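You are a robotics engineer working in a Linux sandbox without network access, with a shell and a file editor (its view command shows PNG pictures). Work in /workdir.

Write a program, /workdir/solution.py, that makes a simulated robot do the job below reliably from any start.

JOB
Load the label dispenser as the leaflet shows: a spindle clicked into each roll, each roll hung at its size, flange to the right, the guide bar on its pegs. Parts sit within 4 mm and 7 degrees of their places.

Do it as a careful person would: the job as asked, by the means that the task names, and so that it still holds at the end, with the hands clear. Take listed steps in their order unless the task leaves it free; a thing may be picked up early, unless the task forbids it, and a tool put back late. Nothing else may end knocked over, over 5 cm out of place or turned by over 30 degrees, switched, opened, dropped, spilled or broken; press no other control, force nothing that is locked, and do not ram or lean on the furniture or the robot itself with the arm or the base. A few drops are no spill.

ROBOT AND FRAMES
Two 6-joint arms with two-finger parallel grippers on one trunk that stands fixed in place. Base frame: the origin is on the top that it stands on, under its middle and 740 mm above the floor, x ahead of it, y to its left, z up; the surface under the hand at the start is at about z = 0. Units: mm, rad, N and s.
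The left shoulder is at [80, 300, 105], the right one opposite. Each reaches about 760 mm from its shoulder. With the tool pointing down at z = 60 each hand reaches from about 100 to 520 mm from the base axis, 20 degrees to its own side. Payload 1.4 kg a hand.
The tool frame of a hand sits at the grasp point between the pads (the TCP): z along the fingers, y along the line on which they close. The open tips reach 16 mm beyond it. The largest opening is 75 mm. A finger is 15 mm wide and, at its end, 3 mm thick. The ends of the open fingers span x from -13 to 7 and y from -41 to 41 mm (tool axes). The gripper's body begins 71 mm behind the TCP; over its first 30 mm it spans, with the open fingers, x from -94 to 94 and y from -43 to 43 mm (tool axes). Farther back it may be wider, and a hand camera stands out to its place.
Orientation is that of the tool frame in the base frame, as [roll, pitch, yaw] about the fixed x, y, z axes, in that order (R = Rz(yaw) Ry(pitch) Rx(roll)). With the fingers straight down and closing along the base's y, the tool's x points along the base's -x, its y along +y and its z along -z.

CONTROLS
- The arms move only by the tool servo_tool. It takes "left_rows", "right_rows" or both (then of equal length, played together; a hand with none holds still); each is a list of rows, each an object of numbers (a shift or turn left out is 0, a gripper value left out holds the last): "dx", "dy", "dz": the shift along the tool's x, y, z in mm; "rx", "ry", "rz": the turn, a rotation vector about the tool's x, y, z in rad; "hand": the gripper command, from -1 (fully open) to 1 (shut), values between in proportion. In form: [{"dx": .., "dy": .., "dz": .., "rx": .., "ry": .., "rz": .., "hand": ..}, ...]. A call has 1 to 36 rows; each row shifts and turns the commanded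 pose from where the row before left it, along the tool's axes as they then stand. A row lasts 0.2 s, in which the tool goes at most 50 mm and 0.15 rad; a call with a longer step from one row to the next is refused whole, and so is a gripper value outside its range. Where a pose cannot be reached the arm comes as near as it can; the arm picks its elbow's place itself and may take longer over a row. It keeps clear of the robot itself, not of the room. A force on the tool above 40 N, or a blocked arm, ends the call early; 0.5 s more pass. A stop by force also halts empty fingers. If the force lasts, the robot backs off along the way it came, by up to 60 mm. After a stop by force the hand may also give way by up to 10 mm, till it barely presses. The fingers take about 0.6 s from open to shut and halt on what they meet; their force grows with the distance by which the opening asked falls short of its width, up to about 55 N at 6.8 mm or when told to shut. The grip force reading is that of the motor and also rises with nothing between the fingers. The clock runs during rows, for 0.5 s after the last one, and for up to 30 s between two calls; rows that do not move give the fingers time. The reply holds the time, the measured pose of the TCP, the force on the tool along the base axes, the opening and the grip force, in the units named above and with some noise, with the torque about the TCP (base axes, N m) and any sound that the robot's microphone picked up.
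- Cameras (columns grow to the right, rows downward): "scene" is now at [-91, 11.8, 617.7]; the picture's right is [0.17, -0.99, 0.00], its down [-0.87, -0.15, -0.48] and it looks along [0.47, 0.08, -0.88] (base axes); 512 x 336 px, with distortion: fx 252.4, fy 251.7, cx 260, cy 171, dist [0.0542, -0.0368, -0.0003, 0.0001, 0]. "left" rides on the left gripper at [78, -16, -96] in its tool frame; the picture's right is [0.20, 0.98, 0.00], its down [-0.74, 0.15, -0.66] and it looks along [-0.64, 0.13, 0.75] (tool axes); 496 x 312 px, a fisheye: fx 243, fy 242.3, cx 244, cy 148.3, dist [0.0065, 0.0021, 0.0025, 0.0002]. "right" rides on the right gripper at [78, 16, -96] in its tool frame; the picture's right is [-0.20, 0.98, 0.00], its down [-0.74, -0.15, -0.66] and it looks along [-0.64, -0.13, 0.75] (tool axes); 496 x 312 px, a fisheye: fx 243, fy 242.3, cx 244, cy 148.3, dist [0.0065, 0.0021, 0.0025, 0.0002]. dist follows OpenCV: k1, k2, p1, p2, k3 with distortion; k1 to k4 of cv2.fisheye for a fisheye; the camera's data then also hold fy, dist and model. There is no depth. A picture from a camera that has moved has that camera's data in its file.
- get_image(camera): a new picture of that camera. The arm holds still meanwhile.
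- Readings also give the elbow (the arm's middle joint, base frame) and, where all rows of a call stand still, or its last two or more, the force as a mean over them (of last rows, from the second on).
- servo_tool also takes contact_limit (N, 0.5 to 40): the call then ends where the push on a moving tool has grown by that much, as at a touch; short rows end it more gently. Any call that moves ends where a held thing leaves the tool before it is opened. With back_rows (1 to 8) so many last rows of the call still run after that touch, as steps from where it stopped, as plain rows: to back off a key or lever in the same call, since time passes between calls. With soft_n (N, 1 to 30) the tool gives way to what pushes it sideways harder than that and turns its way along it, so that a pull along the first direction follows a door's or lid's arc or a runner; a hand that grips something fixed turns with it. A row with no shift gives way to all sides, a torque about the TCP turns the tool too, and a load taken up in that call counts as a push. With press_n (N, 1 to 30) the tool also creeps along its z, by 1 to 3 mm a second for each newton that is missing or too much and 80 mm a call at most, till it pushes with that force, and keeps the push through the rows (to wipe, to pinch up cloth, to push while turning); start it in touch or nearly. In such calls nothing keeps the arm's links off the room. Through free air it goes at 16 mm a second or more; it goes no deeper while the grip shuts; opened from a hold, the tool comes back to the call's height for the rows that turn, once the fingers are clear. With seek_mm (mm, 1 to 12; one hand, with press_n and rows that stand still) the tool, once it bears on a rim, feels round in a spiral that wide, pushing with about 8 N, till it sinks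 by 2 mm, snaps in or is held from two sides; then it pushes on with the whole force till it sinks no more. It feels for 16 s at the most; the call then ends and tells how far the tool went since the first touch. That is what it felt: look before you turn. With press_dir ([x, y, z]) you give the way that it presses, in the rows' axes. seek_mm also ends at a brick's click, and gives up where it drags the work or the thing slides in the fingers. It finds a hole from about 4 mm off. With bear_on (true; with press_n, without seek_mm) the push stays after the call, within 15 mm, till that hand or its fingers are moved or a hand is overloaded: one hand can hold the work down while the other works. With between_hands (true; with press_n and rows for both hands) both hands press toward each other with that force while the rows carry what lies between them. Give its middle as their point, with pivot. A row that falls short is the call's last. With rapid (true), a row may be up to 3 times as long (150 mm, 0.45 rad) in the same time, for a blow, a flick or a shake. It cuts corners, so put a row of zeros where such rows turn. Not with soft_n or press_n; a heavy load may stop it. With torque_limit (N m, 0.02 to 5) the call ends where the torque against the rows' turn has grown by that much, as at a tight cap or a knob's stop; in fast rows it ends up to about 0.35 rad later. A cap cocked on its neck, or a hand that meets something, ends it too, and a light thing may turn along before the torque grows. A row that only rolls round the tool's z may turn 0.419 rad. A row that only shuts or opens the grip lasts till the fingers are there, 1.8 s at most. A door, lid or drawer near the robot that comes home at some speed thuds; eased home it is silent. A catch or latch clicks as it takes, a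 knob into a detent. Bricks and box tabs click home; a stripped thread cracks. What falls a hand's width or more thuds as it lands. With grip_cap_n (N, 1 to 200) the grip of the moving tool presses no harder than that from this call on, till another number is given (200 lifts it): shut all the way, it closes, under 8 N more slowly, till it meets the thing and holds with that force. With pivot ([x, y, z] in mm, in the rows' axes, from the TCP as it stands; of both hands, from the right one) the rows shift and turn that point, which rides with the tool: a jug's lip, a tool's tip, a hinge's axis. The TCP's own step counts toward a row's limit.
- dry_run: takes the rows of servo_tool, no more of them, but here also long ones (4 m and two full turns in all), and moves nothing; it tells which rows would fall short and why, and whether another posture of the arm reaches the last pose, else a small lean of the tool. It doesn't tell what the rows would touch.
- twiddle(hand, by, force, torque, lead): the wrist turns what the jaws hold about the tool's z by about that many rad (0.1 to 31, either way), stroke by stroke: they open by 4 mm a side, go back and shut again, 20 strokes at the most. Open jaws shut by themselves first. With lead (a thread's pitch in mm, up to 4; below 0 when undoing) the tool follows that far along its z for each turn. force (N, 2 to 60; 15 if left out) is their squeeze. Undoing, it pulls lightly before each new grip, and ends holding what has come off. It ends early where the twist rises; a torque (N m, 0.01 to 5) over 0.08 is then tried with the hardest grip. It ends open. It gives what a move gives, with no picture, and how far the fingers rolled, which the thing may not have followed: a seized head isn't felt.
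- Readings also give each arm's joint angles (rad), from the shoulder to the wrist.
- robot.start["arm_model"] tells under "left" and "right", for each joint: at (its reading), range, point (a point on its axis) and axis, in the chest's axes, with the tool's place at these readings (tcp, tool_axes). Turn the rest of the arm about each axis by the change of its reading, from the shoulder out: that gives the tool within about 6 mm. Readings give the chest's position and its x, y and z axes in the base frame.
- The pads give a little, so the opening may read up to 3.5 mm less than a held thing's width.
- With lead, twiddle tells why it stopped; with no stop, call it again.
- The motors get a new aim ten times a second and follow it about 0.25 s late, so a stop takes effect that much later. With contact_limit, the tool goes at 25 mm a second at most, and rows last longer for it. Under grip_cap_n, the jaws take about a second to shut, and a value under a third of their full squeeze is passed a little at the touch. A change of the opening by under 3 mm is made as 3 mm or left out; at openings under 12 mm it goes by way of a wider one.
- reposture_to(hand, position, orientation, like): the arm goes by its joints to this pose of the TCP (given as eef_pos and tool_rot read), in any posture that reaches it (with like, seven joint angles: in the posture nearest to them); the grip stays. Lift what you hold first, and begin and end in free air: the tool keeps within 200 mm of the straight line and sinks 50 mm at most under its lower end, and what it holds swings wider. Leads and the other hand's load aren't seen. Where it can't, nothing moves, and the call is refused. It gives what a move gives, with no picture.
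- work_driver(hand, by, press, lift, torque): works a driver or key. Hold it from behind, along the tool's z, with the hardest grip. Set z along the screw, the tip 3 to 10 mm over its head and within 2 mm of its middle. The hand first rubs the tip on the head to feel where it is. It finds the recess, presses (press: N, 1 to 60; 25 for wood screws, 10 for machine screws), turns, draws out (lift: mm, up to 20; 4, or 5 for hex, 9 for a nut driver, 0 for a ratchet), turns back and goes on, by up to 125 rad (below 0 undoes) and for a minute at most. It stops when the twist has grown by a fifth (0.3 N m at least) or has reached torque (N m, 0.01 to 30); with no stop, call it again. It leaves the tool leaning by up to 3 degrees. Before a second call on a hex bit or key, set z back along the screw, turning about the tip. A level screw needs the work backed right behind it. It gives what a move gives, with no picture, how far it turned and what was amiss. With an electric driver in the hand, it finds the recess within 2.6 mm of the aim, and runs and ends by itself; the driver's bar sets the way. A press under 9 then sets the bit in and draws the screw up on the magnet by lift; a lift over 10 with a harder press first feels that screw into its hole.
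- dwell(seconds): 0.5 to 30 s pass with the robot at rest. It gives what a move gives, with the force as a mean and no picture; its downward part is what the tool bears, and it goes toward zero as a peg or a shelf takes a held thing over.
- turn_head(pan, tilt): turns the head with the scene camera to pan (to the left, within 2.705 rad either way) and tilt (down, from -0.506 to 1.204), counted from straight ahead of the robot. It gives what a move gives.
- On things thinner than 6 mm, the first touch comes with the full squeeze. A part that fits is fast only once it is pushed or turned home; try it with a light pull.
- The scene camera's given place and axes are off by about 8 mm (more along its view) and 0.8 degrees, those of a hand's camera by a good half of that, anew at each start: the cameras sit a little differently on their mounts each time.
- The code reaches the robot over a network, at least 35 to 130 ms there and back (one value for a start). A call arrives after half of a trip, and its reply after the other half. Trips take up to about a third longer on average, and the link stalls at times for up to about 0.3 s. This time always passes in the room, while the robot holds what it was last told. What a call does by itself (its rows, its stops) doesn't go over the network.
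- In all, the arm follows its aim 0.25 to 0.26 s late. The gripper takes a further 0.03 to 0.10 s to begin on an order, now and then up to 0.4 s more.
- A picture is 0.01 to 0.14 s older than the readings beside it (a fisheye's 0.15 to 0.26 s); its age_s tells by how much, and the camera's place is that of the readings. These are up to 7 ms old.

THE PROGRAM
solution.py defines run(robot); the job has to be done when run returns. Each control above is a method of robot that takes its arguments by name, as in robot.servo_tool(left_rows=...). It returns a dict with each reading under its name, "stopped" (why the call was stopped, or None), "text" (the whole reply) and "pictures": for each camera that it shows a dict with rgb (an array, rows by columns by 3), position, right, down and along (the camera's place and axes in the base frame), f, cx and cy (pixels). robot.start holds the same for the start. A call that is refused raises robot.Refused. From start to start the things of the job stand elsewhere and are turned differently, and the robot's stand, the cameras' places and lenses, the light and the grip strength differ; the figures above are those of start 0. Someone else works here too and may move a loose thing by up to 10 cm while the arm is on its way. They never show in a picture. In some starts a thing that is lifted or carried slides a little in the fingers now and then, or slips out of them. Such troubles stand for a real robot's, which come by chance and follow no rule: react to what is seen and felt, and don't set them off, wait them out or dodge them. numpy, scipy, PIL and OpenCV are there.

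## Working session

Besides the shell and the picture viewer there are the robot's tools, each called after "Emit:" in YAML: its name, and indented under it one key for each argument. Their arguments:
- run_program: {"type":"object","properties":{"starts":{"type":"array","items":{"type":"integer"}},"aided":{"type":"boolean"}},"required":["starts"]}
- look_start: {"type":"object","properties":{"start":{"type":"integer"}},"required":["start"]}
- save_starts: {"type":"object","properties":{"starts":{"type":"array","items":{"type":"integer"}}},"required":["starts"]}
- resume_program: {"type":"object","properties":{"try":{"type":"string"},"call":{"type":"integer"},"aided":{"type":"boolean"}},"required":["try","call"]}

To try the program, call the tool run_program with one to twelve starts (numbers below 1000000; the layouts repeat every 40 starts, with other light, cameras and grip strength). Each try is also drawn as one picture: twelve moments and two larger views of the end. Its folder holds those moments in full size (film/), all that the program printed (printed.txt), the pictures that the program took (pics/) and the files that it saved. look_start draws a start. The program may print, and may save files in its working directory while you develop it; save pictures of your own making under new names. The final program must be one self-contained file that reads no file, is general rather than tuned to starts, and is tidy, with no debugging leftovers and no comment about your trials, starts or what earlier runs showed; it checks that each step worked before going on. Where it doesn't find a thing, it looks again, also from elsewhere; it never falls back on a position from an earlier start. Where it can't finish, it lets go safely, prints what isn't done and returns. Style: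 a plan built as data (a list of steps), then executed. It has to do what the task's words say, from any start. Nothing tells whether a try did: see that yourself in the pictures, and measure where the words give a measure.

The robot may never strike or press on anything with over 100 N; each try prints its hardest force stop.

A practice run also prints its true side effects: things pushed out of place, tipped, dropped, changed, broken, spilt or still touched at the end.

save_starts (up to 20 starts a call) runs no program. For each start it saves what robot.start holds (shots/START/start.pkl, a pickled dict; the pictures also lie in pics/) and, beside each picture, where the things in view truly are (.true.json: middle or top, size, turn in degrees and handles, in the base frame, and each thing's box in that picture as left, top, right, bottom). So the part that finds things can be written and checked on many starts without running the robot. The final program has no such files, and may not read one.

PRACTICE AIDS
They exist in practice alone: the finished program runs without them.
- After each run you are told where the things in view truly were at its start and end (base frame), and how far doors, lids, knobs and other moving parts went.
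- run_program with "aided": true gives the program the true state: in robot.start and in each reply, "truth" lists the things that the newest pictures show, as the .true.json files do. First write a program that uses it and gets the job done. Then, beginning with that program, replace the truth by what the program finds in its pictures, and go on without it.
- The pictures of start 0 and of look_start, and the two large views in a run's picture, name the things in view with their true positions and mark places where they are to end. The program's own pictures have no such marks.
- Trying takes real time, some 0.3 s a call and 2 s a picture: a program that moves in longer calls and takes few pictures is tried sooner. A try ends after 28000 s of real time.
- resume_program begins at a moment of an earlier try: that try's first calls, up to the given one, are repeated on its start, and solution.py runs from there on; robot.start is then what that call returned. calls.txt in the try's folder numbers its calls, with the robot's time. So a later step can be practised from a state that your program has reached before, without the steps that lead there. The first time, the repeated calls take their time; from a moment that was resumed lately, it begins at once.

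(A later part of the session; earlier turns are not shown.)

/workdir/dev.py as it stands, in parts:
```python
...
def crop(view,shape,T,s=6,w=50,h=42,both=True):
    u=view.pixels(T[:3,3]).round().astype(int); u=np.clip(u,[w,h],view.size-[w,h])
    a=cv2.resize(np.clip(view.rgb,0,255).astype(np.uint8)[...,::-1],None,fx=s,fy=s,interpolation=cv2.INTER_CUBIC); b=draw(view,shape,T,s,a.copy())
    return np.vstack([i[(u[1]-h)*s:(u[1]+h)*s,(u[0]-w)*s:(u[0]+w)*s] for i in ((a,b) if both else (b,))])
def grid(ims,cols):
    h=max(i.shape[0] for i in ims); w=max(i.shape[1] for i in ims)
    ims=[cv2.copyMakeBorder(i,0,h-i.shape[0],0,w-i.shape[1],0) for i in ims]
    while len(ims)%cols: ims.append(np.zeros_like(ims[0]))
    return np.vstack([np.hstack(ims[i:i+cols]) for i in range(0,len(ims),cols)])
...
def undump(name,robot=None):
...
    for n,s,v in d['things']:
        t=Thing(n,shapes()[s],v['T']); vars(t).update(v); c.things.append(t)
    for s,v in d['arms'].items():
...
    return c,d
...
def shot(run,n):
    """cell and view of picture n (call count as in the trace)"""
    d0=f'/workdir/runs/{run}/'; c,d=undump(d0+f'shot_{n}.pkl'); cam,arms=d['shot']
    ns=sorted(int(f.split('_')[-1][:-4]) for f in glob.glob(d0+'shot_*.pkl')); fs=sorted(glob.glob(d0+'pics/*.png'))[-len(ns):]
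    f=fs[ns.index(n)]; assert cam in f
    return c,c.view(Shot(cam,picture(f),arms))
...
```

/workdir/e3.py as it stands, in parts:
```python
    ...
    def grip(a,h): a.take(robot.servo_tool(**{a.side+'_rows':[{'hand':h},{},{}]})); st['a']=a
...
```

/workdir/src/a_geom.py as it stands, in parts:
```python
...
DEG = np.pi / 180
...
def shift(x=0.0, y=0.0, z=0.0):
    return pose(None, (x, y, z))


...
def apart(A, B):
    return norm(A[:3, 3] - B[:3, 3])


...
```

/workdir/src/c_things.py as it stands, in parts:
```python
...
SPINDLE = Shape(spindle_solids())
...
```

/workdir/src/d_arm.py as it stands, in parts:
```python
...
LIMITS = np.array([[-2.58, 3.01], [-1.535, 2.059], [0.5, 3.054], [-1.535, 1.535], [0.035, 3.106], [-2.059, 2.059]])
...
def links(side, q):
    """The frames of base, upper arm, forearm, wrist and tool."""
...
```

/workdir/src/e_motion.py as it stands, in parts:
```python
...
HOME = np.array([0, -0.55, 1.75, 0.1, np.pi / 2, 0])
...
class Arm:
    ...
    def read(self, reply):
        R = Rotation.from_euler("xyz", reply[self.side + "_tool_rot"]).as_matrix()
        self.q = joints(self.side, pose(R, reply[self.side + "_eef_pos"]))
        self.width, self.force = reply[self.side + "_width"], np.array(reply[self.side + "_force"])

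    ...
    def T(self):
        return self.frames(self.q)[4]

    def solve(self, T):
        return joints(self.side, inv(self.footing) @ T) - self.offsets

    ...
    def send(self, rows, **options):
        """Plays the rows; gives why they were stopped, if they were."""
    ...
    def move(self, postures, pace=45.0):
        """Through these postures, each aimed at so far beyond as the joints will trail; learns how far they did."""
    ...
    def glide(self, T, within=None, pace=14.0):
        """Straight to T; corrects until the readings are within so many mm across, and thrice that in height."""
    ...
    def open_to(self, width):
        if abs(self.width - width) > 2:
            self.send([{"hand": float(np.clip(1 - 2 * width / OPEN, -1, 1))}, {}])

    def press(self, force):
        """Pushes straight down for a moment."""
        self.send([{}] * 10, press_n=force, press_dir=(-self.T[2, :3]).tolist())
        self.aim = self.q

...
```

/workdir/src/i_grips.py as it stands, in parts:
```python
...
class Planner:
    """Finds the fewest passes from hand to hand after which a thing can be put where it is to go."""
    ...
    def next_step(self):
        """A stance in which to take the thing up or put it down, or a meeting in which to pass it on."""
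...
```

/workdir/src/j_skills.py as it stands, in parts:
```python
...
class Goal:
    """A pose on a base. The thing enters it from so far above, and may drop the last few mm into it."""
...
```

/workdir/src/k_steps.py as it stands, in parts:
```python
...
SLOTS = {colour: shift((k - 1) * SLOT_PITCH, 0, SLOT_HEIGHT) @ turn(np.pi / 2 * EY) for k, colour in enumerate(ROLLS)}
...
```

```bash
cd /workdir && cat src/k_steps.py src/h_calib.py dev.py e.py
```

```text
# ---------------------------------------------------------------- the steps of the job

HOLES = [shift(x, 0, BLOCK_HEIGHT + ROLL_HALF) for x in (0, -HOLE_PITCH, HOLE_PITCH)]
IN_ROLL = shift(0, 0, SEATED)
SLOTS = {colour: shift((k - 1) * SLOT_PITCH, 0, SLOT_HEIGHT) @ turn(np.pi / 2 * EY) for k, colour in enumerate(ROLLS)}
PRESS_GRIPS = [grip for grip in grips_of(SPINDLE) if grip.width < 12 and grip.T[2, 2] < -0.96]
ON_PEGS = shift(0, PEG[1], PEG[2] + 6)


def rests_at(cell, thing, T, across, along, degrees):
    """Whether the thing lies at T within so many mm across and along its z, and so many degrees."""
    if thing.T is None or cell.holder(thing):
        return False
    off = apply(inv(T), thing.T[:3, 3])
    return norm(off[:2]) < across and abs(off[2]) < along and angle_between(thing.T[:3, 2], T[:3, 2]) < degrees * DEG


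def press_stance(cell, T, *but):
    """How a hand best pushes straight down on a spindle that stands at T."""
    room = cell.room(*but)
    stances = [stance(arm, SPINDLE, T, grip, grip.opening, room) for arm in cell.arms.values() for grip in PRESS_GRIPS]
    return min(filter(None, stances), key=lambda s: s.cost, default=None)


def good_holes(cell):
    """The loading block's holes over which a spindle can be pressed home."""
    small = [thing for thing in cell.things if KINDS[thing.shape].allowed is LOOSE]
    return [hole for hole in HOLES if press_stance(cell, cell["loading block"].T @ hole @ IN_ROLL, *small)]


def spindle_in(cell, roll):
    return next((thing for thing in cell.things if thing.shape is SPINDLE and roll.T is not None
                 and rests_at(cell, thing, roll.T @ IN_ROLL, 6, 10, 25)), None)


def is_loaded(cell, colour):
    return cell[f"{colour} roll"].shape is LOADED[colour]


def is_seated(cell, colour):
    block, roll = cell["loading block"], cell[f"{colour} roll"]
    leeway = 5 if spindle_in(cell, roll) or any(arm.load for arm in cell.arms.values()) else 3
    return is_loaded(cell, colour) or (block.near and roll.near and any(
        rests_at(cell, roll, block.T @ hole, leeway, 5, 6) for hole in good_holes(cell)))


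def seat(cell, colour):
    """Lays the roll over a hole of the loading block, which leaves room for the spindle's stub."""
    block, roll = cell["loading block"], cell[f"{colour} roll"]
    if cell.confirm(block, roll):
        return
    holes = good_holes(cell)
    if not holes:
        raise Trouble("the loading block is out of reach")

    def nearest(hole):
        place = (block.T @ hole)[:2, 3]
        return min(((norm(thing.T[:2, 3] - place), thing) for thing in cell.things if thing.T is not None
                    and thing is not roll and KINDS[thing.shape].allowed is LOOSE), key=lambda pair: pair[0])

    hole = max(holes, key=lambda hole: min(nearest(hole)[0], 75))
    room, neighbour = nearest(hole)
    if room > 60:
        advance(cell, roll, Goal(block, hole, 9))
    else:
        clear_away(cell, neighbour)


def has_spindle(cell, colour):
    return is_loaded(cell, colour) or spindle_in(cell, cell[f"{colour} roll"]) is not None


def insert(cell, colour):
    """Stands a spindle in the roll, flange up."""
    roll = cell[f"{colour} roll"]
    spindles = [thing for thing in cell.things if thing.shape is SPINDLE]
    spindle = min(spindles, key=lambda s: (not cell.holder(s), s.T is None, s.failures, s not in cell.subjects,
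                                           0 if s.T is None else apart(s.T, roll.T)))
    advance(cell, spindle, Goal(roll, IN_ROLL, 39, 3))


def click(cell, colour):
    """Presses the spindle home."""
    roll = cell[f"{colour} roll"]
    spindle = spindle_in(cell, roll)
    cell.subjects = spindle, roll
    empty_hands(cell)
    spindle.T = frame(spindle.T[:3, 3], EZ, spindle.T[:3, 1])
    step = press_stance(cell, spindle.T, spindle)
    if not step:
        raise Trouble("no hand gets over the spindle")
    if not take(cell, spindle, step):
        return
    arm, heard = step.arm, False
    for force in (18, 30, 30):
        if not heard:
            arm.press(force)
            heard = any(word in arm.heard for word in ("snap", "click"))
            trace("  press", force, apply(inv(roll.T), arm.T[:3, 3]), arm.force)
    spindle.T = roll.T @ IN_ROLL
    let_go(arm)
    if not heard:
        raise Trouble("the spindle does not click")
    cell.things.remove(spindle)
    roll.shape = LOADED[colour]


def is_hung(cell, colour):
    roll = cell[f"{colour} roll"]
    return roll.near and rests_at(cell, roll, cell["dispenser"].T @ SLOTS[colour], 3.5, 4, 8)


def hang(cell, colour):
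    advance(cell, cell[f"{colour} roll"], Goal(cell["dispenser"], SLOTS[colour], 42))


def is_barred(cell, _):
    bar, T = cell["guide bar"], cell["dispenser"].T @ ON_PEGS
    return bar.near and rests_at(cell, bar, T, 3, 4, 3) and abs(bar.T[:3, 1] @ T[:3, 0]) < 0.03


def fit_bar(cell, _):
    advance(cell, cell["guide bar"], Goal(cell["dispenser"], ON_PEGS, 26, 18))


def is_ready(cell, _):
    return cell.calibrated


def get_ready(cell, _):
    """Learns the room, and how arms and cameras err."""
    if not cell.fences:
        for arm in cell.arms.values():
            arm.move([HOME])
        cell.robot.turn_head(pan=HEAD[0], tilt=HEAD[1])
        cell.fences = fences(cell.look("scene"))
    calibrate(cell)
    cell.calibrated = True
    cell.survey()


def is_checked(cell, _):
    return cell.checked


def check(cell, _):
    """With the hands clear, sees that all is still in place."""
    cell.survey()
    cell.checked = True


Step = namedtuple("Step", "text is_done do colour")
PLAN = [Step("look around", is_ready, get_ready, None),
        *(step for colour, size in zip(ROLLS, ("M", "L", "XL")) for step in (
            Step(f"lay roll {size} on the loading block", is_seated, seat, colour),
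            Step(f"stand a spindle in roll {size}", has_spindle, insert, colour),
            Step(f"click the spindle into roll {size}", is_loaded, click, colour),
            Step(f"hang roll {size} at its size", is_hung, hang, colour))),
        Step("put the guide bar on its pegs", is_barred, fit_bar, None),
        Step("check the work, with the hands clear", is_checked, check, None)]
MOST_TURNS, MOST_TROUBLES = 150, 14


def recover(cell):
    """After a trouble: notes what the hands still hold, draws them back and looks afresh."""
    cell.rest()
    for thing in cell.subjects:
        thing.failures, thing.near = thing.failures + 1, False
    for arm in cell.arms.values():
        if arm.load and not arm.holds(arm.grip):
            arm.load.T, arm.load.near, arm.load = None, False, None
        if arm.T[2, 3] < 100:
            with suppress(Trouble):
                arm.glide(shift(0, 0, LIFT) @ arm.T if arm.load else arm.T @ shift(0, 0, -BACK))
    if cell.calibrated:
        cell.survey()


def execute(cell):
    """Always works on the first step of the plan that is not, or no longer, done; gives the steps left."""
    troubles = 0
    for _ in range(MOST_TURNS):
        step = next((step for step in PLAN if not step.is_done(cell, step.colour)), None)
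        if step is None or troubles > MOST_TROUBLES:
            break
        trace(lambda: mark(cell, step))
        try:
            cell.checked = False
            step.do(cell, step.colour)
        except (Trouble, cell.robot.Refused) as trouble:
            print(f"{step.text}: {trouble}")
            trace("TROUBLE", trouble)
            troubles += 1
            with suppress(Trouble, cell.robot.Refused):
                recover(cell)
    return [step for step in PLAN if not (cell.calibrated and step.is_done(cell, step.colour))]


def run(robot):
    cell = Cell(robot)
    left = execute(cell)
    for finish in (lambda: empty_hands(cell), *(lambda arm=arm: cell.park(arm) for arm in cell.arms.values())):
        with suppress(Trouble, robot.Refused):
            finish()
    print("Not done: " + "; ".join(step.text for step in left) if left else "The dispenser is loaded.")
# ---------------------------------------------------------------- learning how arms and cameras err

CALIBRATION_VIEWS = 7
ARM_ERRORS = np.r_[[2 * DEG] * 6, [4] * 3, [0.5 * DEG] * 3, [2.5] * 3, [0.7 * DEG] * 2]     # joints, camera, base
HEAD_ERRORS, PLACE_ERRORS = np.r_[6, 6, 10, [0.8 * DEG] * 3], np.array([50, 50, 0.2])


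def catch(view, T, reach):
    """The dispenser's fit where it may be up to reach (mm) and some degrees from T."""
    starts = [nudge(T, np.r_[0, 0, 0, 0, 0, yaw * DEG]) for yaw in ((0, -3, 3, -6, 6, -9, 9) if reach > 20 else (0,))]
    return max((fit(view, DISPENSER, match(view, DISPENSER, start, reach, False)[2], spread(12, 5),
                    (5, 4, 3, 2, 1.4, 1, 0.8, 0.7)) for start in starts), key=lambda f: f.support)


class Calibration:
    """Errors of joints, bases and camera mounts under which all pictures agree on where the dispenser stood."""

    def __init__(self, cell):
        self.cell, self.records, self.places, self.x = cell, [], [], np.zeros(2 * len(ARM_ERRORS) + 6)
        self.nominal = [(arm, arm.mount, arm.first) for arm in cell.arms.values()]

    def new_place(self):
        T = self.cell["dispenser"].T
        self.places.append(resting(DISPENSER, T[:, 3], frame(T[:3, 3], EZ, T[:3, 1])[:3, :3]))
        self.x = np.r_[self.x, 0, 0, 0]

    def adopt(self, x):
        """Puts these errors into effect, and gives the dispenser's places."""
        *parts, head, shifts = np.split(x, np.cumsum([len(ARM_ERRORS)] * 2 + [6]))
        for (arm, mount, first), part in zip(self.nominal, parts):
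            arm.offsets, camera, base = np.split(part * ARM_ERRORS, (6, 12))
            arm.mount, arm.footing = nudge(mount, camera), turn((*base[3:], 0))
            arm.footing[:3, 3] = links(arm.side, first)[4][:3, 3] - arm.frames(first)[4][:3, 3] + base[:3]
        self.cell.head_error = nudge(np.eye(4), head * HEAD_ERRORS)
        return [nudge(T, np.r_[dx, dy, 0, 0, 0, yaw])
                for T, (dx, dy, yaw) in zip(self.places, shifts.reshape(-1, 3) * PLACE_ERRORS)]

    def misses(self, x):
        places = self.adopt(x)
        misses = [weight @ gap(self.cell.eye(shot) @ seen, places[k]) for shot, k, seen, weight in self.records]
        return np.concatenate([x] + [miss / (1 + miss @ miss / 60) ** 0.25 for miss in misses])

    def solve(self):
        result = least_squares(self.misses, self.x, max_nfev=15)
        self.x = result.x
        self.cell["dispenser"].T = self.adopt(self.x)[-1]
        return result.cost

    def add(self, shot, reach):
        """Takes the picture in if it shows the dispenser, in keeping with the others."""
        view = self.cell.view(shot)
        found = catch(view, self.cell["dispenser"].T, reach)
        trace(shot.camera, found.support, found.seen, gap(found.T, self.cell["dispenser"].T) * [1, 1, 1, 57, 57, 57])
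        if found.support < 0.52 or found.seen < 0.45:
            return False
        doubt = np.linalg.inv(found.information) + spread(0.3, 0.1)
        before = self.misses(self.x) @ self.misses(self.x) / 2
        self.records.append((shot, len(self.places) - 1, inv(view.T) @ found.T,
                             np.linalg.cholesky(np.linalg.inv(doubt)).T))
        if self.solve() < before + 40:
            return True
        self.records.pop()
        self.solve()
        return False

    def tour(self, arm):
        """Has the hand look at the dispenser from postures far apart; tells whether enough pictures were good."""
        cell, good, used = self.cell, 0, []
        room = cell.room(extra=CLUTTER)
        postures, worth = cell.viewpoints(arm, apply(cell["dispenser"].T, (0, -10, 30)), 255)
        merit = worth.copy()
        while good < CALIBRATION_VIEWS and len(used) < good + 3 and merit.max() > 0:
            k, margin = int(np.argmax(merit)), 45 if good < 2 else 25
            merit[k] = 0
            if arm.clearance(postures[k], room, OPEN, (), margin + 1, margin) > margin:
                arm.move(route(arm, postures[k], room, margin))
                good += self.add(cell.snap(arm.side), 60 if good < 4 else 18)
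                used.append(postures[k])
                distances = np.linalg.norm((postures[:, None] - used) * (1, 1, 1, 1, 1, 0.6), axis=2).min(1)
                merit = (merit > 0) * distances * worth
        arm.move(route(arm, HOME, room, 25))
        return good >= CALIBRATION_VIEWS

    def overlook(self):
        """Finds the dispenser from the head; tells whether it has been moved."""
        cell, dispenser = self.cell, self.cell["dispenser"]
        shot, old = cell.snap("scene"), dispenser.T
        cell.search(cell.view(shot), [dispenser])
        if dispenser.T is None:
            dispenser.T = old
            raise Trouble("the dispenser is not to be seen")
        moved = old is None or differs(old, dispenser.T, 6, 2)
        if moved:
            self.new_place()
        self.add(shot, 10)
        return moved


def calibrate(cell):
    calibration = Calibration(cell)
    calibration.overlook()
    for arm in cell.arms.values():
        for _ in range(4):
            kept = list(calibration.records)
            complete = calibration.tour(arm)
            toured = calibration.records[len(kept):]
            if not calibration.overlook() and complete:
                break
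            calibration.records = [record for record in calibration.records if all(record is not r for r in toured)]
            calibration.solve()
        else:
            raise Trouble(f"the {arm.side} camera does not make out the dispenser")
    trace(lambda: calibration.x[:34].reshape(2, -1) * ARM_ERRORS * np.where(ARM_ERRORS < 1, 57, 1))
    trace(lambda: np.linalg.norm(calibration.misses(calibration.x)[len(calibration.x):].reshape(-1, 6), axis=1))


import pickle,json,os,sys,glob,time
np.set_printoptions(precision=2, suppress=True, linewidth=170)
def start(i): return pickle.load(open(f'/workdir/shots/{i}/start.pkl','rb'))
def truth(i,cam='scene'): return json.load(open(f'/workdir/shots/{i}/pics/000_{cam}.true.json'))['things']
def picture(f):
    f=f[:-4] if f.endswith('.png') else f
    p=json.load(open(f+'.json')); p['rgb']=cv2.imread(f+'.png')[...,::-1].copy(); return p
def draw(view,shape,T,s=3,im=None,col=(0,255,0),raw=None):
    if im is None: im=cv2.resize(np.clip(view.rgb,0,255).astype(np.uint8)[...,::-1],None,fx=s,fy=s,interpolation=cv2.INTER_CUBIC)
    P=apply(T,shape.outline(apply(inv(T),view.T[:3,3]))[:,:3]); P=P[view.shows(P)]
    for u in view.pixels(P): cv2.circle(im,tuple(((u+.5)*s-.5).round().astype(int).tolist()),1 if s>2 else 0,col,-1)
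    return im
def crop(view,shape,T,s=6,w=50,h=42,both=True):
    u=view.pixels(T[:3,3]).round().astype(int); u=np.clip(u,[w,h],view.size-[w,h])
    a=cv2.resize(np.clip(view.rgb,0,255).astype(np.uint8)[...,::-1],None,fx=s,fy=s,interpolation=cv2.INTER_CUBIC); b=draw(view,shape,T,s,a.copy())
    return np.vstack([i[(u[1]-h)*s:(u[1]+h)*s,(u[0]-w)*s:(u[0]+w)*s] for i in ((a,b) if both else (b,))])
def grid(ims,cols):
    h=max(i.shape[0] for i in ims); w=max(i.shape[1] for i in ims)
    ims=[cv2.copyMakeBorder(i,0,h-i.shape[0],0,w-i.shape[1],0) for i in ims]
    while len(ims)%cols: ims.append(np.zeros_like(ims[0]))
    return np.vstack([np.hstack(ims[i:i+cols]) for i in range(0,len(ims),cols)])
sys.path.insert(0,'/workdir')
CLOCK=dict(t=0,n=0,pic=0); LOG=None
def trace(*a):
    a=[x() if callable(x) else x for x in a]
    if 'cone' in str(a[0]): return
    print(f"[{CLOCK['t']:.0f}s c{CLOCK['n']} p{CLOCK['pic']}]",*[round(x,2) if isinstance(x,float) else x for x in a],file=LOG,flush=True)
def mark(cell,step):
    dump(cell,f"cell_{CLOCK['n']}.pkl"); return '== '+step.text
class Counted:
    def __init__(s,r): s.r=r; s.start=r.start; s.Refused=r.Refused
    def __getattr__(s,k):
        def f(**a):
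            x=getattr(s.r,k)(**a); CLOCK['n']+=1; CLOCK['t']=x.get('time_s',CLOCK['t'])
            if k=='get_image': CLOCK['pic']=CLOCK['n']
            if 'heard' in x['text'] or 'sound' in x['text'] or x['stopped']: trace('    TEXT',x['stopped'],[l for l in x['text'].split('\n') if 'sound' in l or 'heard' in l])
            return x
        return f
_snap=Cell.snap
def _snap2(s,camera):
    x=_snap(s,camera)
    if LOG: dump(s,f"shot_{CLOCK['n']}.pkl",shot=(x.camera,x.arms))
    return x
Cell.snap=_snap2
def dump(cell,name,**more):
    d=dict(arms={s:{k:v for k,v in vars(a).items() if k not in('robot','load','grip')}|{'grip':a.grip and (a.grip.T,a.grip.width)}|{'load':cell.things.index(a.load) if a.load else None} for s,a in cell.arms.items()},
      things=[(t.name,shape_name(t.shape),{k:v for k,v in vars(t).items() if k not in('name','shape')}) for t in cell.things],fences=[f.corners for f in cell.fences],
      rest={k:v for k,v in vars(cell).items() if k not in('robot','arms','things','fences','subjects')},**more)
    pickle.dump(d,open(name,'wb'))
def shapes():
    return dict(SPINDLE=SPINDLE,LB=LOADING_BLOCK,SB=SPINDLE_BLOCK,BAR=BAR,D=DISPENSER,CONE=CONE,DISH=DISH,**ROLLS,**{'L'+k:v for k,v in LOADED.items()})
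def shape_name(s): return [k for k,v in shapes().items() if v is s][0]
def undump(name,robot=None):
    d=pickle.load(open(name,'rb')); c=Cell.__new__(Cell); c.robot=robot; c.subjects=(); vars(c).update(d['rest']); c.fences=[Solid(f) for f in d['fences']]; c.things=[]; c.arms={}
    for n,s,v in d['things']:
        t=Thing(n,shapes()[s],v['T']); vars(t).update(v); c.things.append(t)
    for s,v in d['arms'].items():
        a=Arm.__new__(Arm); vars(a).update(v); a.robot=robot; a.grip=a.grip and Grip(*a.grip); a.load=None if a.load is None else c.things[a.load]; c.arms[s]=a
    return c,d
def gname(g): return f"w{g.width:.0f}z{apply(inv(g.T),PAD)[2]:.0f}t{np.arctan2(g.T[0,2],-g.T[2,2])/DEG:.0f}"+(f"x{apply(inv(g.T),PAD)[0]:.0f}" if g.width==14 else '')
def say(cell,thing,step):
    if isinstance(step,Meeting): return f"pass>{cell.other(step.giver).side[0].upper()} {gname(step.taken)} c{step.cost:.1f}"
    return f"{'put' if cell.holder(thing) else 'take'} {step.arm.side[0].upper()} {gname(step.grip)} tilt{angle_between(step.T[:3,2],-EZ)/DEG:.0f} c{step.cost:.1f}"
def shot(run,n):
    """cell and view of picture n (call count as in the trace)"""
    d0=f'/workdir/runs/{run}/'; c,d=undump(d0+f'shot_{n}.pkl'); cam,arms=d['shot']
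    ns=sorted(int(f.split('_')[-1][:-4]) for f in glob.glob(d0+'shot_*.pkl')); fs=sorted(glob.glob(d0+'pics/*.png'))[-len(ns):]
    f=fs[ns.index(n)]; assert cam in f
    return c,c.view(Shot(cam,picture(f),arms))
def plot(ys,lim,w=260,h=170):
    im=np.full((h,w,3),255,np.uint8)
    for g in (-.5,0,.5): y=int(h/2-g*h/2); cv2.line(im,(0,y),(w,y),(200,200,200),1)
    for y,col in zip(ys,((200,0,0),(0,0,0),(0,0,220))):
        P=np.c_[np.linspace(4,w-4,len(y)),h/2-np.clip(np.array(y)/lim,-1,1)*h/2].astype(np.int32); cv2.polylines(im,[P],False,col,1,cv2.LINE_AA)
        if col[0]:
            for p in P: cv2.circle(im,tuple(p.tolist()),2,col,-1)
    cv2.rectangle(im,(0,0),(w-1,h-1),(0,0,0)); return im
def show(run,n,names,s=2,box=None):
    c,v=shot(run,n); im=None
    for name,col in zip(names,((0,255,0),(0,0,255),(255,0,255))):
        t=c[name] if name!='s' else min((t for t in c.things if t.shape is SPINDLE and t.T is not None),key=lambda t:(not c.holder(t),apart(t.T,c['white roll'].T))); a=c.holder(t)
        if a: c.measure(v,a); T=a.T@a.grip.T
        else: c.sight(v,t); T=t.T
        im=draw(c.unhidden(v,t),t.shape,T,s,im,col)
    u=v.pixels(T[:3,3]).astype(int); u=np.clip(u,(100,80),v.size-(100,80))
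    return im[(u[1]-80)*s:(u[1]+80)*s,(u[0]-100)*s:(u[0]+100)*s]
_run=run
def run(robot):
    global LOG,MOST_TROUBLES
    LOG=open('trace.txt','w'); MOST_TROUBLES=2
    _run(Counted(robot))
```

```bash
cd /workdir && cat runs/015_start0/trace.txt | cut -c1-170 | tail -n +22
```

```text
[155s c60 p60]   sight dispenser 0.78 [302.23  25.28  -0.05] 0
[155s c60 p60]   sight white roll 0.87 [255.87 266.68  27.96] 0
[155s c60 p60]   sight black roll 0.72 [422.17 169.06  14.24] 24
[155s c60 p60]   sight blue roll 0.72 [177.88 250.68  27.95] 0
[155s c60 p60]   sight spindle 0.76 [425.81 -31.91  14.59] 67
[155s c60 p60]   sight spindle 0.73 [ 300.   -213.52   14.58] 67
[155s c60 p60]   sight spindle 0.7 [ 430.86 -268.51   14.58] 67
[155s c60 p60] == lay roll M on the loading block
[169s c63 p63]   sight loading block 0.85 [256.88 267.72   0.27] 0
[169s c63 p63]   sight white roll 0.84 [257.17 267.99  28.1 ] 0
[169s c63 p63]   sight blue roll 0.79 [179.11 250.99  28.21] 1
[169s c63 p63] == stand a spindle in roll M
[180s c67 p67]   sight spindle block 0.84 [ 310.32 -148.69   -0.74] 0
[180s c67 p67]   sight spindle 0.83 [426.74 -32.15  14.59] 67
[180s c67 p67] == stand a spindle in roll M
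[180s c67 p67] spindle take R w12z23t-60 tilt8 c1.3
[190s c71 p71]   sight dispenser 0.8 [300.88  24.41  -0.07] 0
[190s c71 p71]   sight spindle 0.72 [425.88 -33.71  13.82] 68
[197s c76 p71]   shut right 10.4
[202s c80 p80]   in hand 0.4 [ -5.99   0.07   9.66   0.96 -12.91  -0.31]
[202s c80 p80] == stand a spindle in roll M
[202s c80 p80] spindle put R w12z24t-47 tilt47 c1.5
[208s c83 p83]   in hand 0.47 [-1.14 -0.54  0.36  0.15 -8.07  0.03]
[208s c83 p83]   sight loading block 0.88 [252.73 268.77   0.86] 0
[208s c83 p83]   sight white roll 0.85 [253.15 268.57  29.26] 1
[208s c83 p83] == stand a spindle in roll M
[208s c83 p83] spindle pass>L w12z-19t90 c3.1
[221s c88 p88]   in hand 0.62 [ -2.67   0.7    3.16  -0.03 -24.77   2.28]
[222s c90 p90]   pass 0.44 [-2.66  2.5  -3.44 -0.21  0.5   0.34] [-13.42   7.66  -5.75   7.78  16.37  17.88]
[222s c90 p90] TROUBLE the spindle is not held out as planned
[234s c95 p95]   sight dispenser 0.78 [302.25  25.26  -0.06] 0
[234s c95 p95]   sight loading block 0.75 [255.58 266.27   0.04] 0
[234s c95 p95]   sight spindle block 0.87 [ 309.55 -150.54   -0.22] 0
[234s c95 p95]   sight guide bar 0.78 [154.68  66.76   6.77] 0
[234s c95 p95]   sight white roll 0.87 [255.87 266.62  27.96] 0
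[234s c95 p95]   sight black roll 0.71 [424.25 169.41  12.05] 22
[234s c95 p95]   sight blue roll 0.71 [177.21 250.32  28.7 ] 1
[234s c95 p95]   sight spindle 0.72 [ 300.5  -213.8    14.59] 67
[234s c95 p95]   sight spindle 0.72 [ 430.69 -268.55   14.59] 67
[234s c95 p95] == lay roll M on the loading block
[241s c98 p98]   sight loading block 0.86 [254.8  267.02   0.52] 0
[241s c98 p98]   sight white roll 0.88 [255.27 266.82  28.29] 0
[241s c98 p98] == stand a spindle in roll M
[241s c98 p98] spindle pass>L w12z-19t90 c3.0
[255s c103 p103]   in hand 0.68 [ -4.47  -0.33   3.12   1.2  -20.89   1.46]
[256s c105 p105]   pass 0.75 [ 0.17 -2.85 -1.71 -2.07  0.64 -2.29] [-1.67  4.54  4.93 13.51 -6.92  9.24]
[256s c105 p105] TROUBLE the spindle is not held out as planned
[267s c110 p110]   sight dispenser 0.77 [302.19  25.26  -0.05] 0
[267s c110 p110]   sight loading block 0.76 [255.49 266.3    0.06] 0
[267s c110 p110]   sight spindle block 0.87 [ 309.54 -150.55   -0.22] 0
[267s c110 p110]   sight guide bar 0.78 [154.56  66.69   7.12] 0
[267s c110 p110]   sight white roll 0.86 [255.89 266.63  27.97] 0
[267s c110 p110]   sight black roll 0.73 [425.68 170.09  10.28] 23
[267s c110 p110]   sight blue roll 0.71 [177.65 250.37  28.42] 1
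[267s c110 p110]   sight spindle 0.72 [ 300.1 -213.7   14.6] 67
[267s c110 p110]   sight spindle 0.73 [ 430.5  -268.64   14.58] 67
[267s c110 p110] == lay roll M on the loading block
[274s c113 p113]   sight loading block 0.83 [256.78 267.89   0.63] 0
[274s c113 p113]   sight white roll 0.88 [257.02 268.    28.26] 0
[274s c113 p113] == stand a spindle in roll M
[274s c113 p113] spindle pass>L w12z-19t90 c2.9
[287s c118 p118]   in hand 0.76 [-1.5  -0.33  2.37  0.15 -1.16  0.  ]
[289s c120 p120]   pass 0.8 [-2.57 -4.12 -1.67 -2.03  3.49  1.9 ] [-0.44 -3.12 -3.46 -1.72  2.83  1.2 ]
[295s c125 p120]   shut left 10.6
[299s c129 p129]   in hand 0.77 [-0.51 -0.32 -1.58  0.   -0.2  -0.52]
[302s c130 p129] == stand a spindle in roll M
[302s c130 p129] spindle pass>R w12z23t-45 c2.9
[310s c135 p135]   in hand 0.75 [ 0.11  0.16 -0.08  0.    0.23  0.05]
[311s c137 p137]   pass 0.71 [-1.66  0.62 -0.43  0.35 -0.46 -0.06] [-1.98  0.76 -1.4   0.2  -0.36 -0.15]
[319s c143 p137]   shut right 10.4
[323s c147 p147]   in hand 0.6 [-0.31  0.21  0.42 -0.41 -1.21  0.4 ]
[328s c148 p147] == stand a spindle in roll M
[328s c148 p147] spindle put R w12z23t-44 tilt44 c1.5
[333s c151 p151]   in hand 0.63 [-0.5   0.05  1.08  0.1   0.46 -0.11]
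[333s c151 p151]   sight loading block 0.89 [253.71 268.54   1.01] 0
[333s c151 p151]   sight white roll 0.86 [253.95 268.22  29.26] 1
[337s c154 p154]   in hand 0.62 [-0.01 -0.02 -0.25  0.21 -0.52 -0.2 ]
[337s c154 p154]   sight loading block 0.86 [253.77 269.51   1.81] 0
[337s c154 p154]   sight white roll 0.79 [253.84 268.87  30.38] 1
[342s c158 p154]    lower [ 0.18  0.74 25.26] [0.3 1.4 2.3]
[343s c159 p154]    lower [ 0.46  0.15 17.18] [1.7 3.9 1. ]
[345s c160 p154]    lower [ 0.07  1.72 10.54] [3.  6.8 2.4]
[347s c161 p154]    lower [ 0.58 -0.95 -1.24] [-0.6 -3.5  0.4]
[351s c165 p165]   sight loading block 0.85 [256.34 267.52   1.18] 0
[351s c165 p165]   sight spindle 0.72 [255.83 267.7   32.28] 0
[351s c165 p165] == click the spindle into roll M
[362s c170 p170]   sight loading block 0.87 [254.94 267.45   0.53] 0
[362s c170 p170]   sight spindle 0.82 [254.82 267.46  31.25] 1
[368s c174 p170]   shut left 10.4
[370s c175 p170]     TEXT None ['heard: snap']
[370s c175 p170]   press 18 [-0.27  0.64 27.92] [ 0.5  0.  20.2]
[374s c177 p170] == hang roll M at its size
[374s c177 p170] white roll take L w12z23t30 tilt30 c1.6
[382s c181 p181]   sight loading block 0.84 [257.44 268.25   0.44] 0
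[382s c181 p181]   sight white roll 0.83 [255.28 268.1   28.79] 1
[388s c186 p181]       glide [ 0.2  -0.29 13.42 -0.   -0.47 -0.29]
[389s c187 p181]       glide [ 0.04 -0.05 11.98  0.33 -0.05 -0.33]
[390s c188 p181]       glide [-1.31  1.17  9.21  0.36  0.36  0.86]
[391s c189 p181]       glide [ 0.46  1.07 13.12 -0.19 -0.73  0.33]
[392s c190 p181]       glide [-0.48  1.3   9.99  0.51  0.03  0.12]
[399s c196 p181]       glide [-4.18  2.8   1.76  0.44  1.35 -0.01]
[400s c197 p181]       glide [-4.16  2.25  1.7   0.78  1.44 -0.33]
[401s c198 p181]       glide [-4.24  3.34  1.86  0.31  0.93  0.85]
[402s c199 p181]       glide [-3.98  3.41  1.83  0.89  1.36 -0.02]
[403s c200 p181]       glide [-4.22  2.45  2.02  0.62  1.17  0.06]
[403s c200 p181] TROUBLE something holds the left hand back
[414s c205 p205]   sight dispenser 0.78 [302.23  25.25  -0.02] 0
[414s c205 p205]   sight loading block 0.77 [257.87 267.51  -0.01] 0
[414s c205 p205]   sight spindle block 0.87 [ 309.62 -150.51   -0.24] 0
[414s c205 p205]   sight guide bar 0.79 [154.48  66.86   7.15] 0
[414s c205 p205]   sight white roll 0.7 [259.75 270.22  27.97] 0
[414s c205 p205]   sight black roll 0.71 [426.81 170.35   8.52] 22
[414s c205 p205]   sight blue roll 0.72 [180.09 251.74  28.24] 1
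[414s c205 p205]   sight spindle 0.71 [ 300.52 -213.79   14.6 ] 67
[414s c205 p205]   sight spindle 0.75 [ 430.9  -268.42   14.58] 67
```

```bash
cd /workdir && cat runs/015_start3/trace.txt | cut -c1-170 | tail -n +36
```

```text
[190s c73 p69]   shut left 54.5
[196s c77 p77]   in hand 0.82 [ 0.72 -0.08  0.   -0.46 -0.93 -0.  ]
[196s c77 p77] == lay roll M on the loading block
[196s c77 p77] white roll put L w56z2t1 tilt1 c1.0
[200s c80 p80]   in hand 0.78 [-0.18  0.06  0.22 -0.02  0.14 -0.  ]
[200s c80 p80]   sight loading block 0.93 [232.85 200.     0.37] 0
[206s c85 p80]       glide [ 0.9   0.39 -0.68  0.05 -0.15 -0.02]
[207s c86 p80]       glide [-0.48 -0.88  0.04 -0.26  0.17 -0.11]
[208s c87 p80]       glide [ 0.21 -0.14  0.24 -0.19  0.06  0.11]
[209s c88 p80]    lower [-0.74  0.98  1.68] [-0.1 -0.1  0.7]
[210s c89 p80]    lower [-0.71  0.47  0.05] [-1.9  1.6  3.1]
[215s c93 p93]   sight loading block 0.84 [233.25 201.83   0.76] 0
[215s c93 p93]   sight white roll 0.86 [232.17 201.63  28.46] 1
[215s c93 p93] == stand a spindle in roll M
[224s c97 p97]   sight spindle block 0.69 [ 263.38 -246.58    0.2 ] 0
[224s c97 p97]   sight spindle 0.81 [ 342.98 -246.69   27.96] 1
[224s c97 p97]   sight spindle 0.85 [ 263.3  -246.39   27.99] 0
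[224s c97 p97]   sight spindle 0.43 [ 180.21 -231.48   27.99] 0
[224s c97 p97] == stand a spindle in roll M
[224s c97 p97] spindle take R w12z23t-30 tilt30 c1.1
[230s c101 p101]   sight spindle block 0.59 [ 260.49 -245.83    0.77] 0
[230s c101 p101]   sight spindle 0.72 [ 262.26 -245.58   29.59] 1
[236s c106 p101]       glide [ 1.49 -0.58 -0.02  0.   -0.04 -0.17]
[237s c107 p101]       glide [-0.37 -0.14  0.25  0.   -0.17 -0.02]
[241s c110 p101]   shut right 10.6
[245s c114 p114]   in hand 0.79 [-1.12 -0.28  2.61 -0.05 -1.75  0.03]
[245s c114 p114] == stand a spindle in roll M
[245s c114 p114] spindle put R w12z22t-28 tilt28 c1.0
[251s c117 p117]   in hand 0.79 [ 0.1  -0.22  0.13  0.41  0.15 -0.22]
[251s c117 p117]   sight loading block 0.88 [232.83 201.88   0.37] 0
[251s c117 p117]   sight white roll 0.8 [231.51 201.69  28.41] 1
[254s c120 p120]   in hand 0.76 [ 0.11  0.21 -0.21 -0.42  0.46  0.23]
[254s c120 p120]   sight loading block 0.88 [233.67 202.11   0.98] 0
[254s c120 p120]   sight white roll 0.81 [232.25 201.8   29.14] 1
[260s c125 p120]       glide [-0.14 -0.24 -1.75 -0.2   0.09  0.21]
[262s c126 p120]    lower [ 1.16  0.68 33.52] [0.4 2.5 0. ]
[263s c127 p120]    lower [ 0.64 -1.1  24.93] [1.8 5.8 1.7]
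[265s c128 p120]    lower [ 0.42 -0.13 17.89] [ 0.3  0.8 -0.8]
[266s c129 p120]    lower [ 0.13 -0.01  7.27] [2.1 5.3 1.3]
[268s c130 p120]    lower [-0.07  0.24 -1.04] [0.2 1.9 1.5]
[272s c134 p134]   sight loading block 0.88 [235.08 202.47   0.45] 0
[272s c134 p134]   sight spindle 0.76 [232.85 203.32  30.91] 1
[272s c134 p134] == click the spindle into roll M
[283s c139 p139]   sight loading block 0.87 [232.71 200.73   0.31] 0
[283s c139 p139]   sight spindle 0.81 [231.32 201.18  30.94] 1
[290s c145 p139]   shut left 10.6
[293s c146 p139]     TEXT None ['heard: snap']
[293s c146 p139]   press 18 [ 0.47  0.21 29.15] [ 1.5 -0.2 20.4]
[296s c148 p139] == hang roll M at its size
[306s c152 p152]   sight dispenser 0.82 [343.62 -27.32  -0.06] 0
[306s c152 p152] == hang roll M at its size
[306s c152 p152] white roll take R w12z25t-30 tilt30 c1.2
[316s c157 p157]   sight loading block 0.88 [234.78 202.07  -0.06] 0
[316s c157 p157]   sight white roll 0.77 [232.48 202.38  27.78] 2
[326s c166 p157]   shut right 10.6
[332s c170 p170]   in hand 0.75 [ 0.18 -0.19 -2.08 -0.18  0.02  0.1 ]
[332s c170 p170] == hang roll M at its size
[332s c170 p170] white roll pass>L w56z-3t-90 c2.8
[342s c176 p176]   in hand 0.69 [-0.2  -0.06  0.38  0.23 -0.3  -0.13]
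[343s c178 p178]   pass 0.71 [-2.48 -1.18 -1.59  0.35 -0.19 -0.2 ] [-2.31 -1.09 -1.95  0.71 -0.39 -0.41]
[349s c183 p178]       glide [-4.27  1.61 10.3   0.3   0.84 -0.08]
[350s c184 p178]       glide [-2.73  2.1   7.84  0.96  0.87  0.2 ]
[351s c185 p178]       glide [-3.2   2.24  9.12  0.62  1.04  0.41]
[352s c186 p178]       glide [-3.19  2.09  9.63  0.29  0.87  0.04]
[353s c187 p178]       glide [-3.66  1.53 10.45  0.5   0.56 -0.02]
[360s c193 p178]       glide [-3.54  1.89  5.01  0.77  0.79  0.04]
[360s c194 p178]       glide [-2.85  2.33  4.97  0.46  1.04  0.15]
[362s c195 p178]       glide [-2.84  1.89  4.61  0.78  0.78  0.16]
[362s c196 p178]       glide [-2.45  2.37  4.52  0.78  0.78  0.27]
[363s c197 p178]       glide [-2.64  1.54  5.33  0.45  0.84 -0.03]
[363s c197 p178] TROUBLE something holds the left hand back
[365s c198 p178] == hang roll M at its size
[365s c198 p178] TROUBLE the right arm has no free way
[367s c199 p178] == hang roll M at its size
[367s c199 p178] TROUBLE the right arm has no free way
```

```bash
cd /workdir && ls runs/015_start0 | head -50 && sed -n 183,203p runs/015_start0/calls.txt | cut -c1-400
```

```text
calls.txt
cell_0.pkl
cell_110.pkl
cell_113.pkl
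cell_130.pkl
cell_148.pkl
cell_165.pkl
cell_177.pkl
cell_60.pkl
cell_63.pkl
cell_67.pkl
cell_80.pkl
cell_83.pkl
cell_95.pkl
cell_98.pkl
film
film.png
pics
printed.txt
shot_10.pkl
shot_103.pkl
shot_105.pkl
shot_110.pkl
shot_113.pkl
shot_118.pkl
shot_120.pkl
shot_129.pkl
shot_13.pkl
shot_135.pkl
shot_137.pkl
shot_147.pkl
shot_151.pkl
shot_154.pkl
shot_165.pkl
shot_17.pkl
shot_170.pkl
shot_181.pkl
shot_20.pkl
shot_205.pkl
shot_24.pkl
shot_27.pkl
shot_30.pkl
shot_33.pkl
shot_36.pkl
shot_40.pkl
shot_43.pkl
shot_46.pkl
shot_49.pkl
shot_5.pkl
shot_52.pkl
183 385.4 s servo_tool
184 386.3 s servo_tool
185 387.3 s servo_tool
186 388.2 s servo_tool
187 389.2 s servo_tool
188 390.1 s servo_tool
189 391.1 s servo_tool
190 392.0 s servo_tool
191 393.8 s servo_tool
192 394.9 s servo_tool
193 395.9 s servo_tool
194 396.9 s servo_tool
195 397.8 s servo_tool
196 398.8 s servo_tool
197 399.7 s servo_tool
198 400.7 s servo_tool
199 401.6 s servo_tool
200 402.6 s servo_tool
201 403.7 s dwell
202 406.7 s servo_tool
203 412.7 s servo_tool
```

```bash
cd /workdir && cat > t.py <<'E'
c,d=undump('runs/015_start0/shot_181.pkl')
a=c.arms['left']; print(a.q,a.offsets/DEG,a.T[:3,3],a.aim)
c2,d=undump('runs/015_start0/cell_177.pkl')
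th=c2['white roll']; st=Planner(c2,th,Goal(c2['dispenser'],SLOTS['white'],42)).next_step()
a=st.arm
for b in (60,26,10,0): print(b,a.solve(st.T@shift(0,0,-b)))
print(LIMITS.T)
c,d=undump('runs/015_start3/shot_178.pkl')
for a in c.arms.values():
    print(a.q,a.T[:3,3],a.T[:3,2]); print([a.solve(a.T@shift(0,0,b)) for b in (34,50,60)])
E
./mk.sh t.py; cat mk.sh bld.sh; ls runs/015_start0/film
```

```text
[ 1.13 -0.6   2.51  1.23  2.07 -1.49] [ 0.1  -0.21  1.1   1.83 -0.25 -0.23] [224.49 253.71  94.56] [ 1.15 -0.61  2.45  1.3   2.09 -1.48]
60 [ 1.14 -0.6   2.45  1.29  2.09 -1.47]
26 [ 1.   -0.61  2.57  1.1   2.09 -1.63]
10 [ 0.94 -0.61  2.63  1.    2.08 -1.7 ]
0 [ 0.9  -0.6   2.66  0.94  2.08 -1.75]
[[-2.58 -1.53  0.5  -1.53  0.04 -2.06]
 [ 3.01  2.06  3.05  1.53  3.11  2.06]]
[ 0.36 -0.49  2.14  0.65  0.86 -0.56] [291.61 118.95 195.66] [ 0.27 -0.8  -0.54]
[array([ 0.47, -0.43,  2.19,  0.48,  0.93, -0.47]), array([ 0.51, -0.39,  2.21,  0.41,  0.97, -0.43]), array([ 0.53, -0.37,  2.22,  0.36,  0.98, -0.41])]
[ 0.68  0.12  1.63  0.61  0.66 -0.53] [308.69  48.73 206.75] [-0.17  0.87 -0.47]
[array([ 0.75,  0.17,  1.65,  0.48,  0.71, -0.45]), array([ 0.79,  0.19,  1.66,  0.43,  0.73, -0.41]), array([ 0.81,  0.21,  1.66,  0.4 ,  0.75, -0.39])]
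#!/bin/bash
# dev: run a script after the sources
cat /workdir/src/*.py /workdir/dev.py "$1" > /tmp/t_$$.py; shift; OMP_NUM_THREADS=1 OPENBLAS_NUM_THREADS=1 python3 /tmp/t_$$.py "$@"
#!/bin/bash
cat /workdir/src/*.py /workdir/dev.py "$@" > /workdir/solution.py; python3 -m py_compile /workdir/solution.py
00_0s.png
01_22s.png
02_58s.png
03_76s.png
04_107s.png
05_139s.png
06_168s.png
07_213s.png
08_263s.png
09_298s.png
10_370s.png
11_414s.png
```

```bash
cd /workdir && cat > x.py <<'E'
def run(robot):
    c,d=undump('/workdir/runs/015_start0/shot_170.pkl',robot)
    a=c.arms['left']; a.read(robot.start); a.aim=a.q
    def rep(t):
        print(t,(a.aim-a.q)/DEG,a.T[:3,3],a.force)
    rep('start')
    a.press(18); print(a.heard); rep('pressed')
    a.send([{}]*3); rep('still'); print(a.heard)
    a.open_to(25); rep('open')
    a.glide(a.T@shift(0,0,-60)); rep('back')
    a.move([HOME]); rep('home')
    T=links('left',HOME+0.1)[4]
    r=robot.reposture_to(hand='left',position=T[:3,3].tolist(),orientation=Rotation.from_matrix(T[:3,:3]).as_euler('xyz').tolist())
    print(r['text']); a.read(r); a.aim=HOME+0.1; rep('reposture')
    a.move([HOME]); rep('home')
    a.move([HOME+0.2]); rep('away')
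E
./bld.sh x.py
```

```text
(no output)
```

Emit:
resume_program:
  try: "015_start0"
  call: 174

```text
start 0: the program ran to its end; ended at 384 s after 8 calls; force stops 0; side effects: none; picture: runs/016_start0/film.png
truly, at the start (base frame, mm): dispenser base middle [290.0, 24.0, 32.0], turned -86.0 degrees; label roll middle [257.0, 266.0, 28.0], turned -78.0 degrees; label roll middle [432.0, 170.0, 10.0], turned 10.0 degrees; label roll middle [179.0, 250.0, 28.0], turned 22.0 degrees; guide bar middle [156.0, 67.0, 6.0], turned 112.0 degrees; roll spindle middle [299.0, -214.0, 15.0], turned 105.0 degrees; roll spindle middle [429.0, -271.0, 15.0], turned -68.0 degrees; roll spindle middle [427.0, -34.0, 15.0], turned -33.0 degrees; cone holder middle [400.0, -322.0, 21.0], turned -90.0 degrees; cone holder middle [315.0, -322.0, 21.0], turned -90.0 degrees; cone dish middle [399.0, -405.0, 6.0], turned -90.0 degrees; loading block middle [257.0, 266.0, 9.0], turned -78.0 degrees; cone dish middle [307.0, -405.0, 6.0], turned -90.0 degrees; cone holder middle [230.0, -322.0, 21.0], turned -90.0 degrees; spindle block middle [310.0, -150.0, 9.0], turned -90.0 degrees; cone dish middle [215.0, -405.0, 6.0], turned -90.0 degrees
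truly, at the end (base frame, mm): dispenser base middle [290.0, 24.0, 32.0], turned -86.0 degrees; label roll middle [255.0, 267.0, 28.0], turned -78.0 degrees; label roll middle [432.0, 170.0, 10.0], turned 10.0 degrees; label roll middle [179.0, 250.0, 28.0], turned 22.0 degrees; guide bar middle [156.0, 67.0, 6.0], turned 112.0 degrees; roll spindle middle [299.0, -214.0, 15.0], turned 105.0 degrees; roll spindle middle [429.0, -271.0, 15.0], turned -68.0 degrees; roll spindle middle [255.0, 267.0, 30.0], turned 153.0 degrees; label dispenser leaflet middle [579.0, 30.0, 133.0], turned -89.0 degrees; loading block middle [257.0, 266.0, 9.0], turned -78.0 degrees
 -0.562, 0.0, 1.763, 0.099, 1.574, 0.002]
right_elbow: [-61.0, -299.8, 329.0]
left joints allow a turn about the tool's z of: [2.094, -2.269]
chest position: [0.2, 0.2, 104.8]
chest axes: [[1.0, 0.0, 0.0002], [0.0, 1.0, 0.0002], [-0.0002, -0.0002, 1.0]]
head pan, tilt: [0.0, 1.051]
heard: snap
pressed [0. 0. 0. 0. 0. 0.] [254.8  268.07  57.13] [ 2.9 -0.9 19.8]
still [0. 0. 0. 0. 0. 0.] [254.8  268.07  57.13] [ 2.6 -0.2 20.7]
time_s: 371.6
left_eef_pos: [256.7, 264.5, 58.3]
left_tool_rot: [3.138, 0.045, 2.876]
left_force: [2.6, -0.2, 20.7]
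left_mean force: [1.43, -0.56, 19.79]
left_ft_torque: [0.02, 0.19, 0.06]
left_width: 10.4
left_finger_force: 54.8
left_joint angles: [0.194, -0.115, 0.0, 2.194, 1.018, 1.571, -0.07]
left_elbow: [50.0, 302.1, 367.0]
right_eef_pos: [389.4, -301.3, 494.5]
right_tool_rot: [0.009, 1.3, 0.004]
right_force: [1.5, 0.4, 2.3]
right_mean force: [1.08, 0.33, 2.16]
right_ft_torque: [-0.02, 0.07, 0.06]
right_width: 18.4
right_finger_force: 0.1
right_joint angles: [-0.002, -0.562, 0.0, 1.763, 0.099, 1.574, 0.002]
right_elbow: [-61.0, -299.8, 329.0]
left joints allow a turn about the tool's z of: [2.094, -2.269]
chest position: [0.2, 0.2, 104.8]
chest axes: [[1.0, 0.0, 0.0002], [0.0, 1.0, 0.0002], [-0.0002, -0.0002, 1.0]]
head pan, tilt: [0.0, 1.051]
open [ 0.    0.07  0.22 -0.47  0.1  -0.11] [254.01 267.86  58.45] [ 0.5 -0.9  1.2]
back [ 0.07 -1.47 -4.5   4.5   0.03  0.07] [254.02 268.47  98.33] [-0.5 -0.2 -1.5]
home [-0.04  1.29 -6.34  2.69  0.33  0.39] [406.09 297.52 461.83] [ 0.1 -0.9 -2.4]
time_s: 380.4
left_eef_pos: [434.0, 276.3, 396.9]
left_tool_rot: [-1.702, 1.48, -1.702]
left_force: [-0.2, 0.2, 1.4]
left_ft_torque: [0.06, -0.01, -0.06]
left_width: 24.4
left_finger_force: 0.0
left_joint angles: [0.094, -0.454, 0.0, 1.852, 0.185, 1.663, 0.091]
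left_elbow: [-35.1, 308.9, 342.0]
right_eef_pos: [389.5, -301.5, 494.2]
right_tool_rot: [0.01, 1.302, 0.004]
right_force: [0.6, -0.3, 2.1]
right_ft_torque: [-0.03, 0.11, 0.01]
right_width: 18.4
right_finger_force: 0.1
right_joint angles: [-0.003, -0.562, 0.0, 1.765, 0.099, 1.574, 0.002]
right_elbow: [-61.0, -300.0, 328.0]
chest position: [0.2, 0.2, 104.8]
chest axes: [[1.0, 0.0, 0.0], [0.0, 1.0, 0.0], [0.0, 0.0, 1.0]]
head pan, tilt: [0.0, 1.051]
reposture [ 0.34  0.24 -0.1   0.85  0.37  0.51] [441.77 275.19 383.52] [-0.2  0.2  1.4]
home [-0.44 -0.35 -0.61 -0.84 -0.62 -0.14] [403.74 297.09 481.99] [-0.6 -1.6 -2. ]
away [0.17 0.24 0.16 0.71 0.19 0.21] [450.25 247.04 275.51] [-1.8  0.8 -3.2]
```

```bash
cd /workdir && cat > t.py <<'E'
ims=[]
for n in (71,80,83,88,103,118):
    c,v=shot('015_start0',n)
    a=c.arms['right']
    t=a.load or min((t for t in c.things if t.shape is SPINDLE),key=lambda t:apart(t.T,a.T))
    T=a.T@a.grip.T if a.load else t.T
    ims.append(crop(v,SPINDLE,T,3,70,55))
cv2.imwrite('v/a.png',grid(ims,3))
E
./mk.sh t.py
```

```text
(no output)
```

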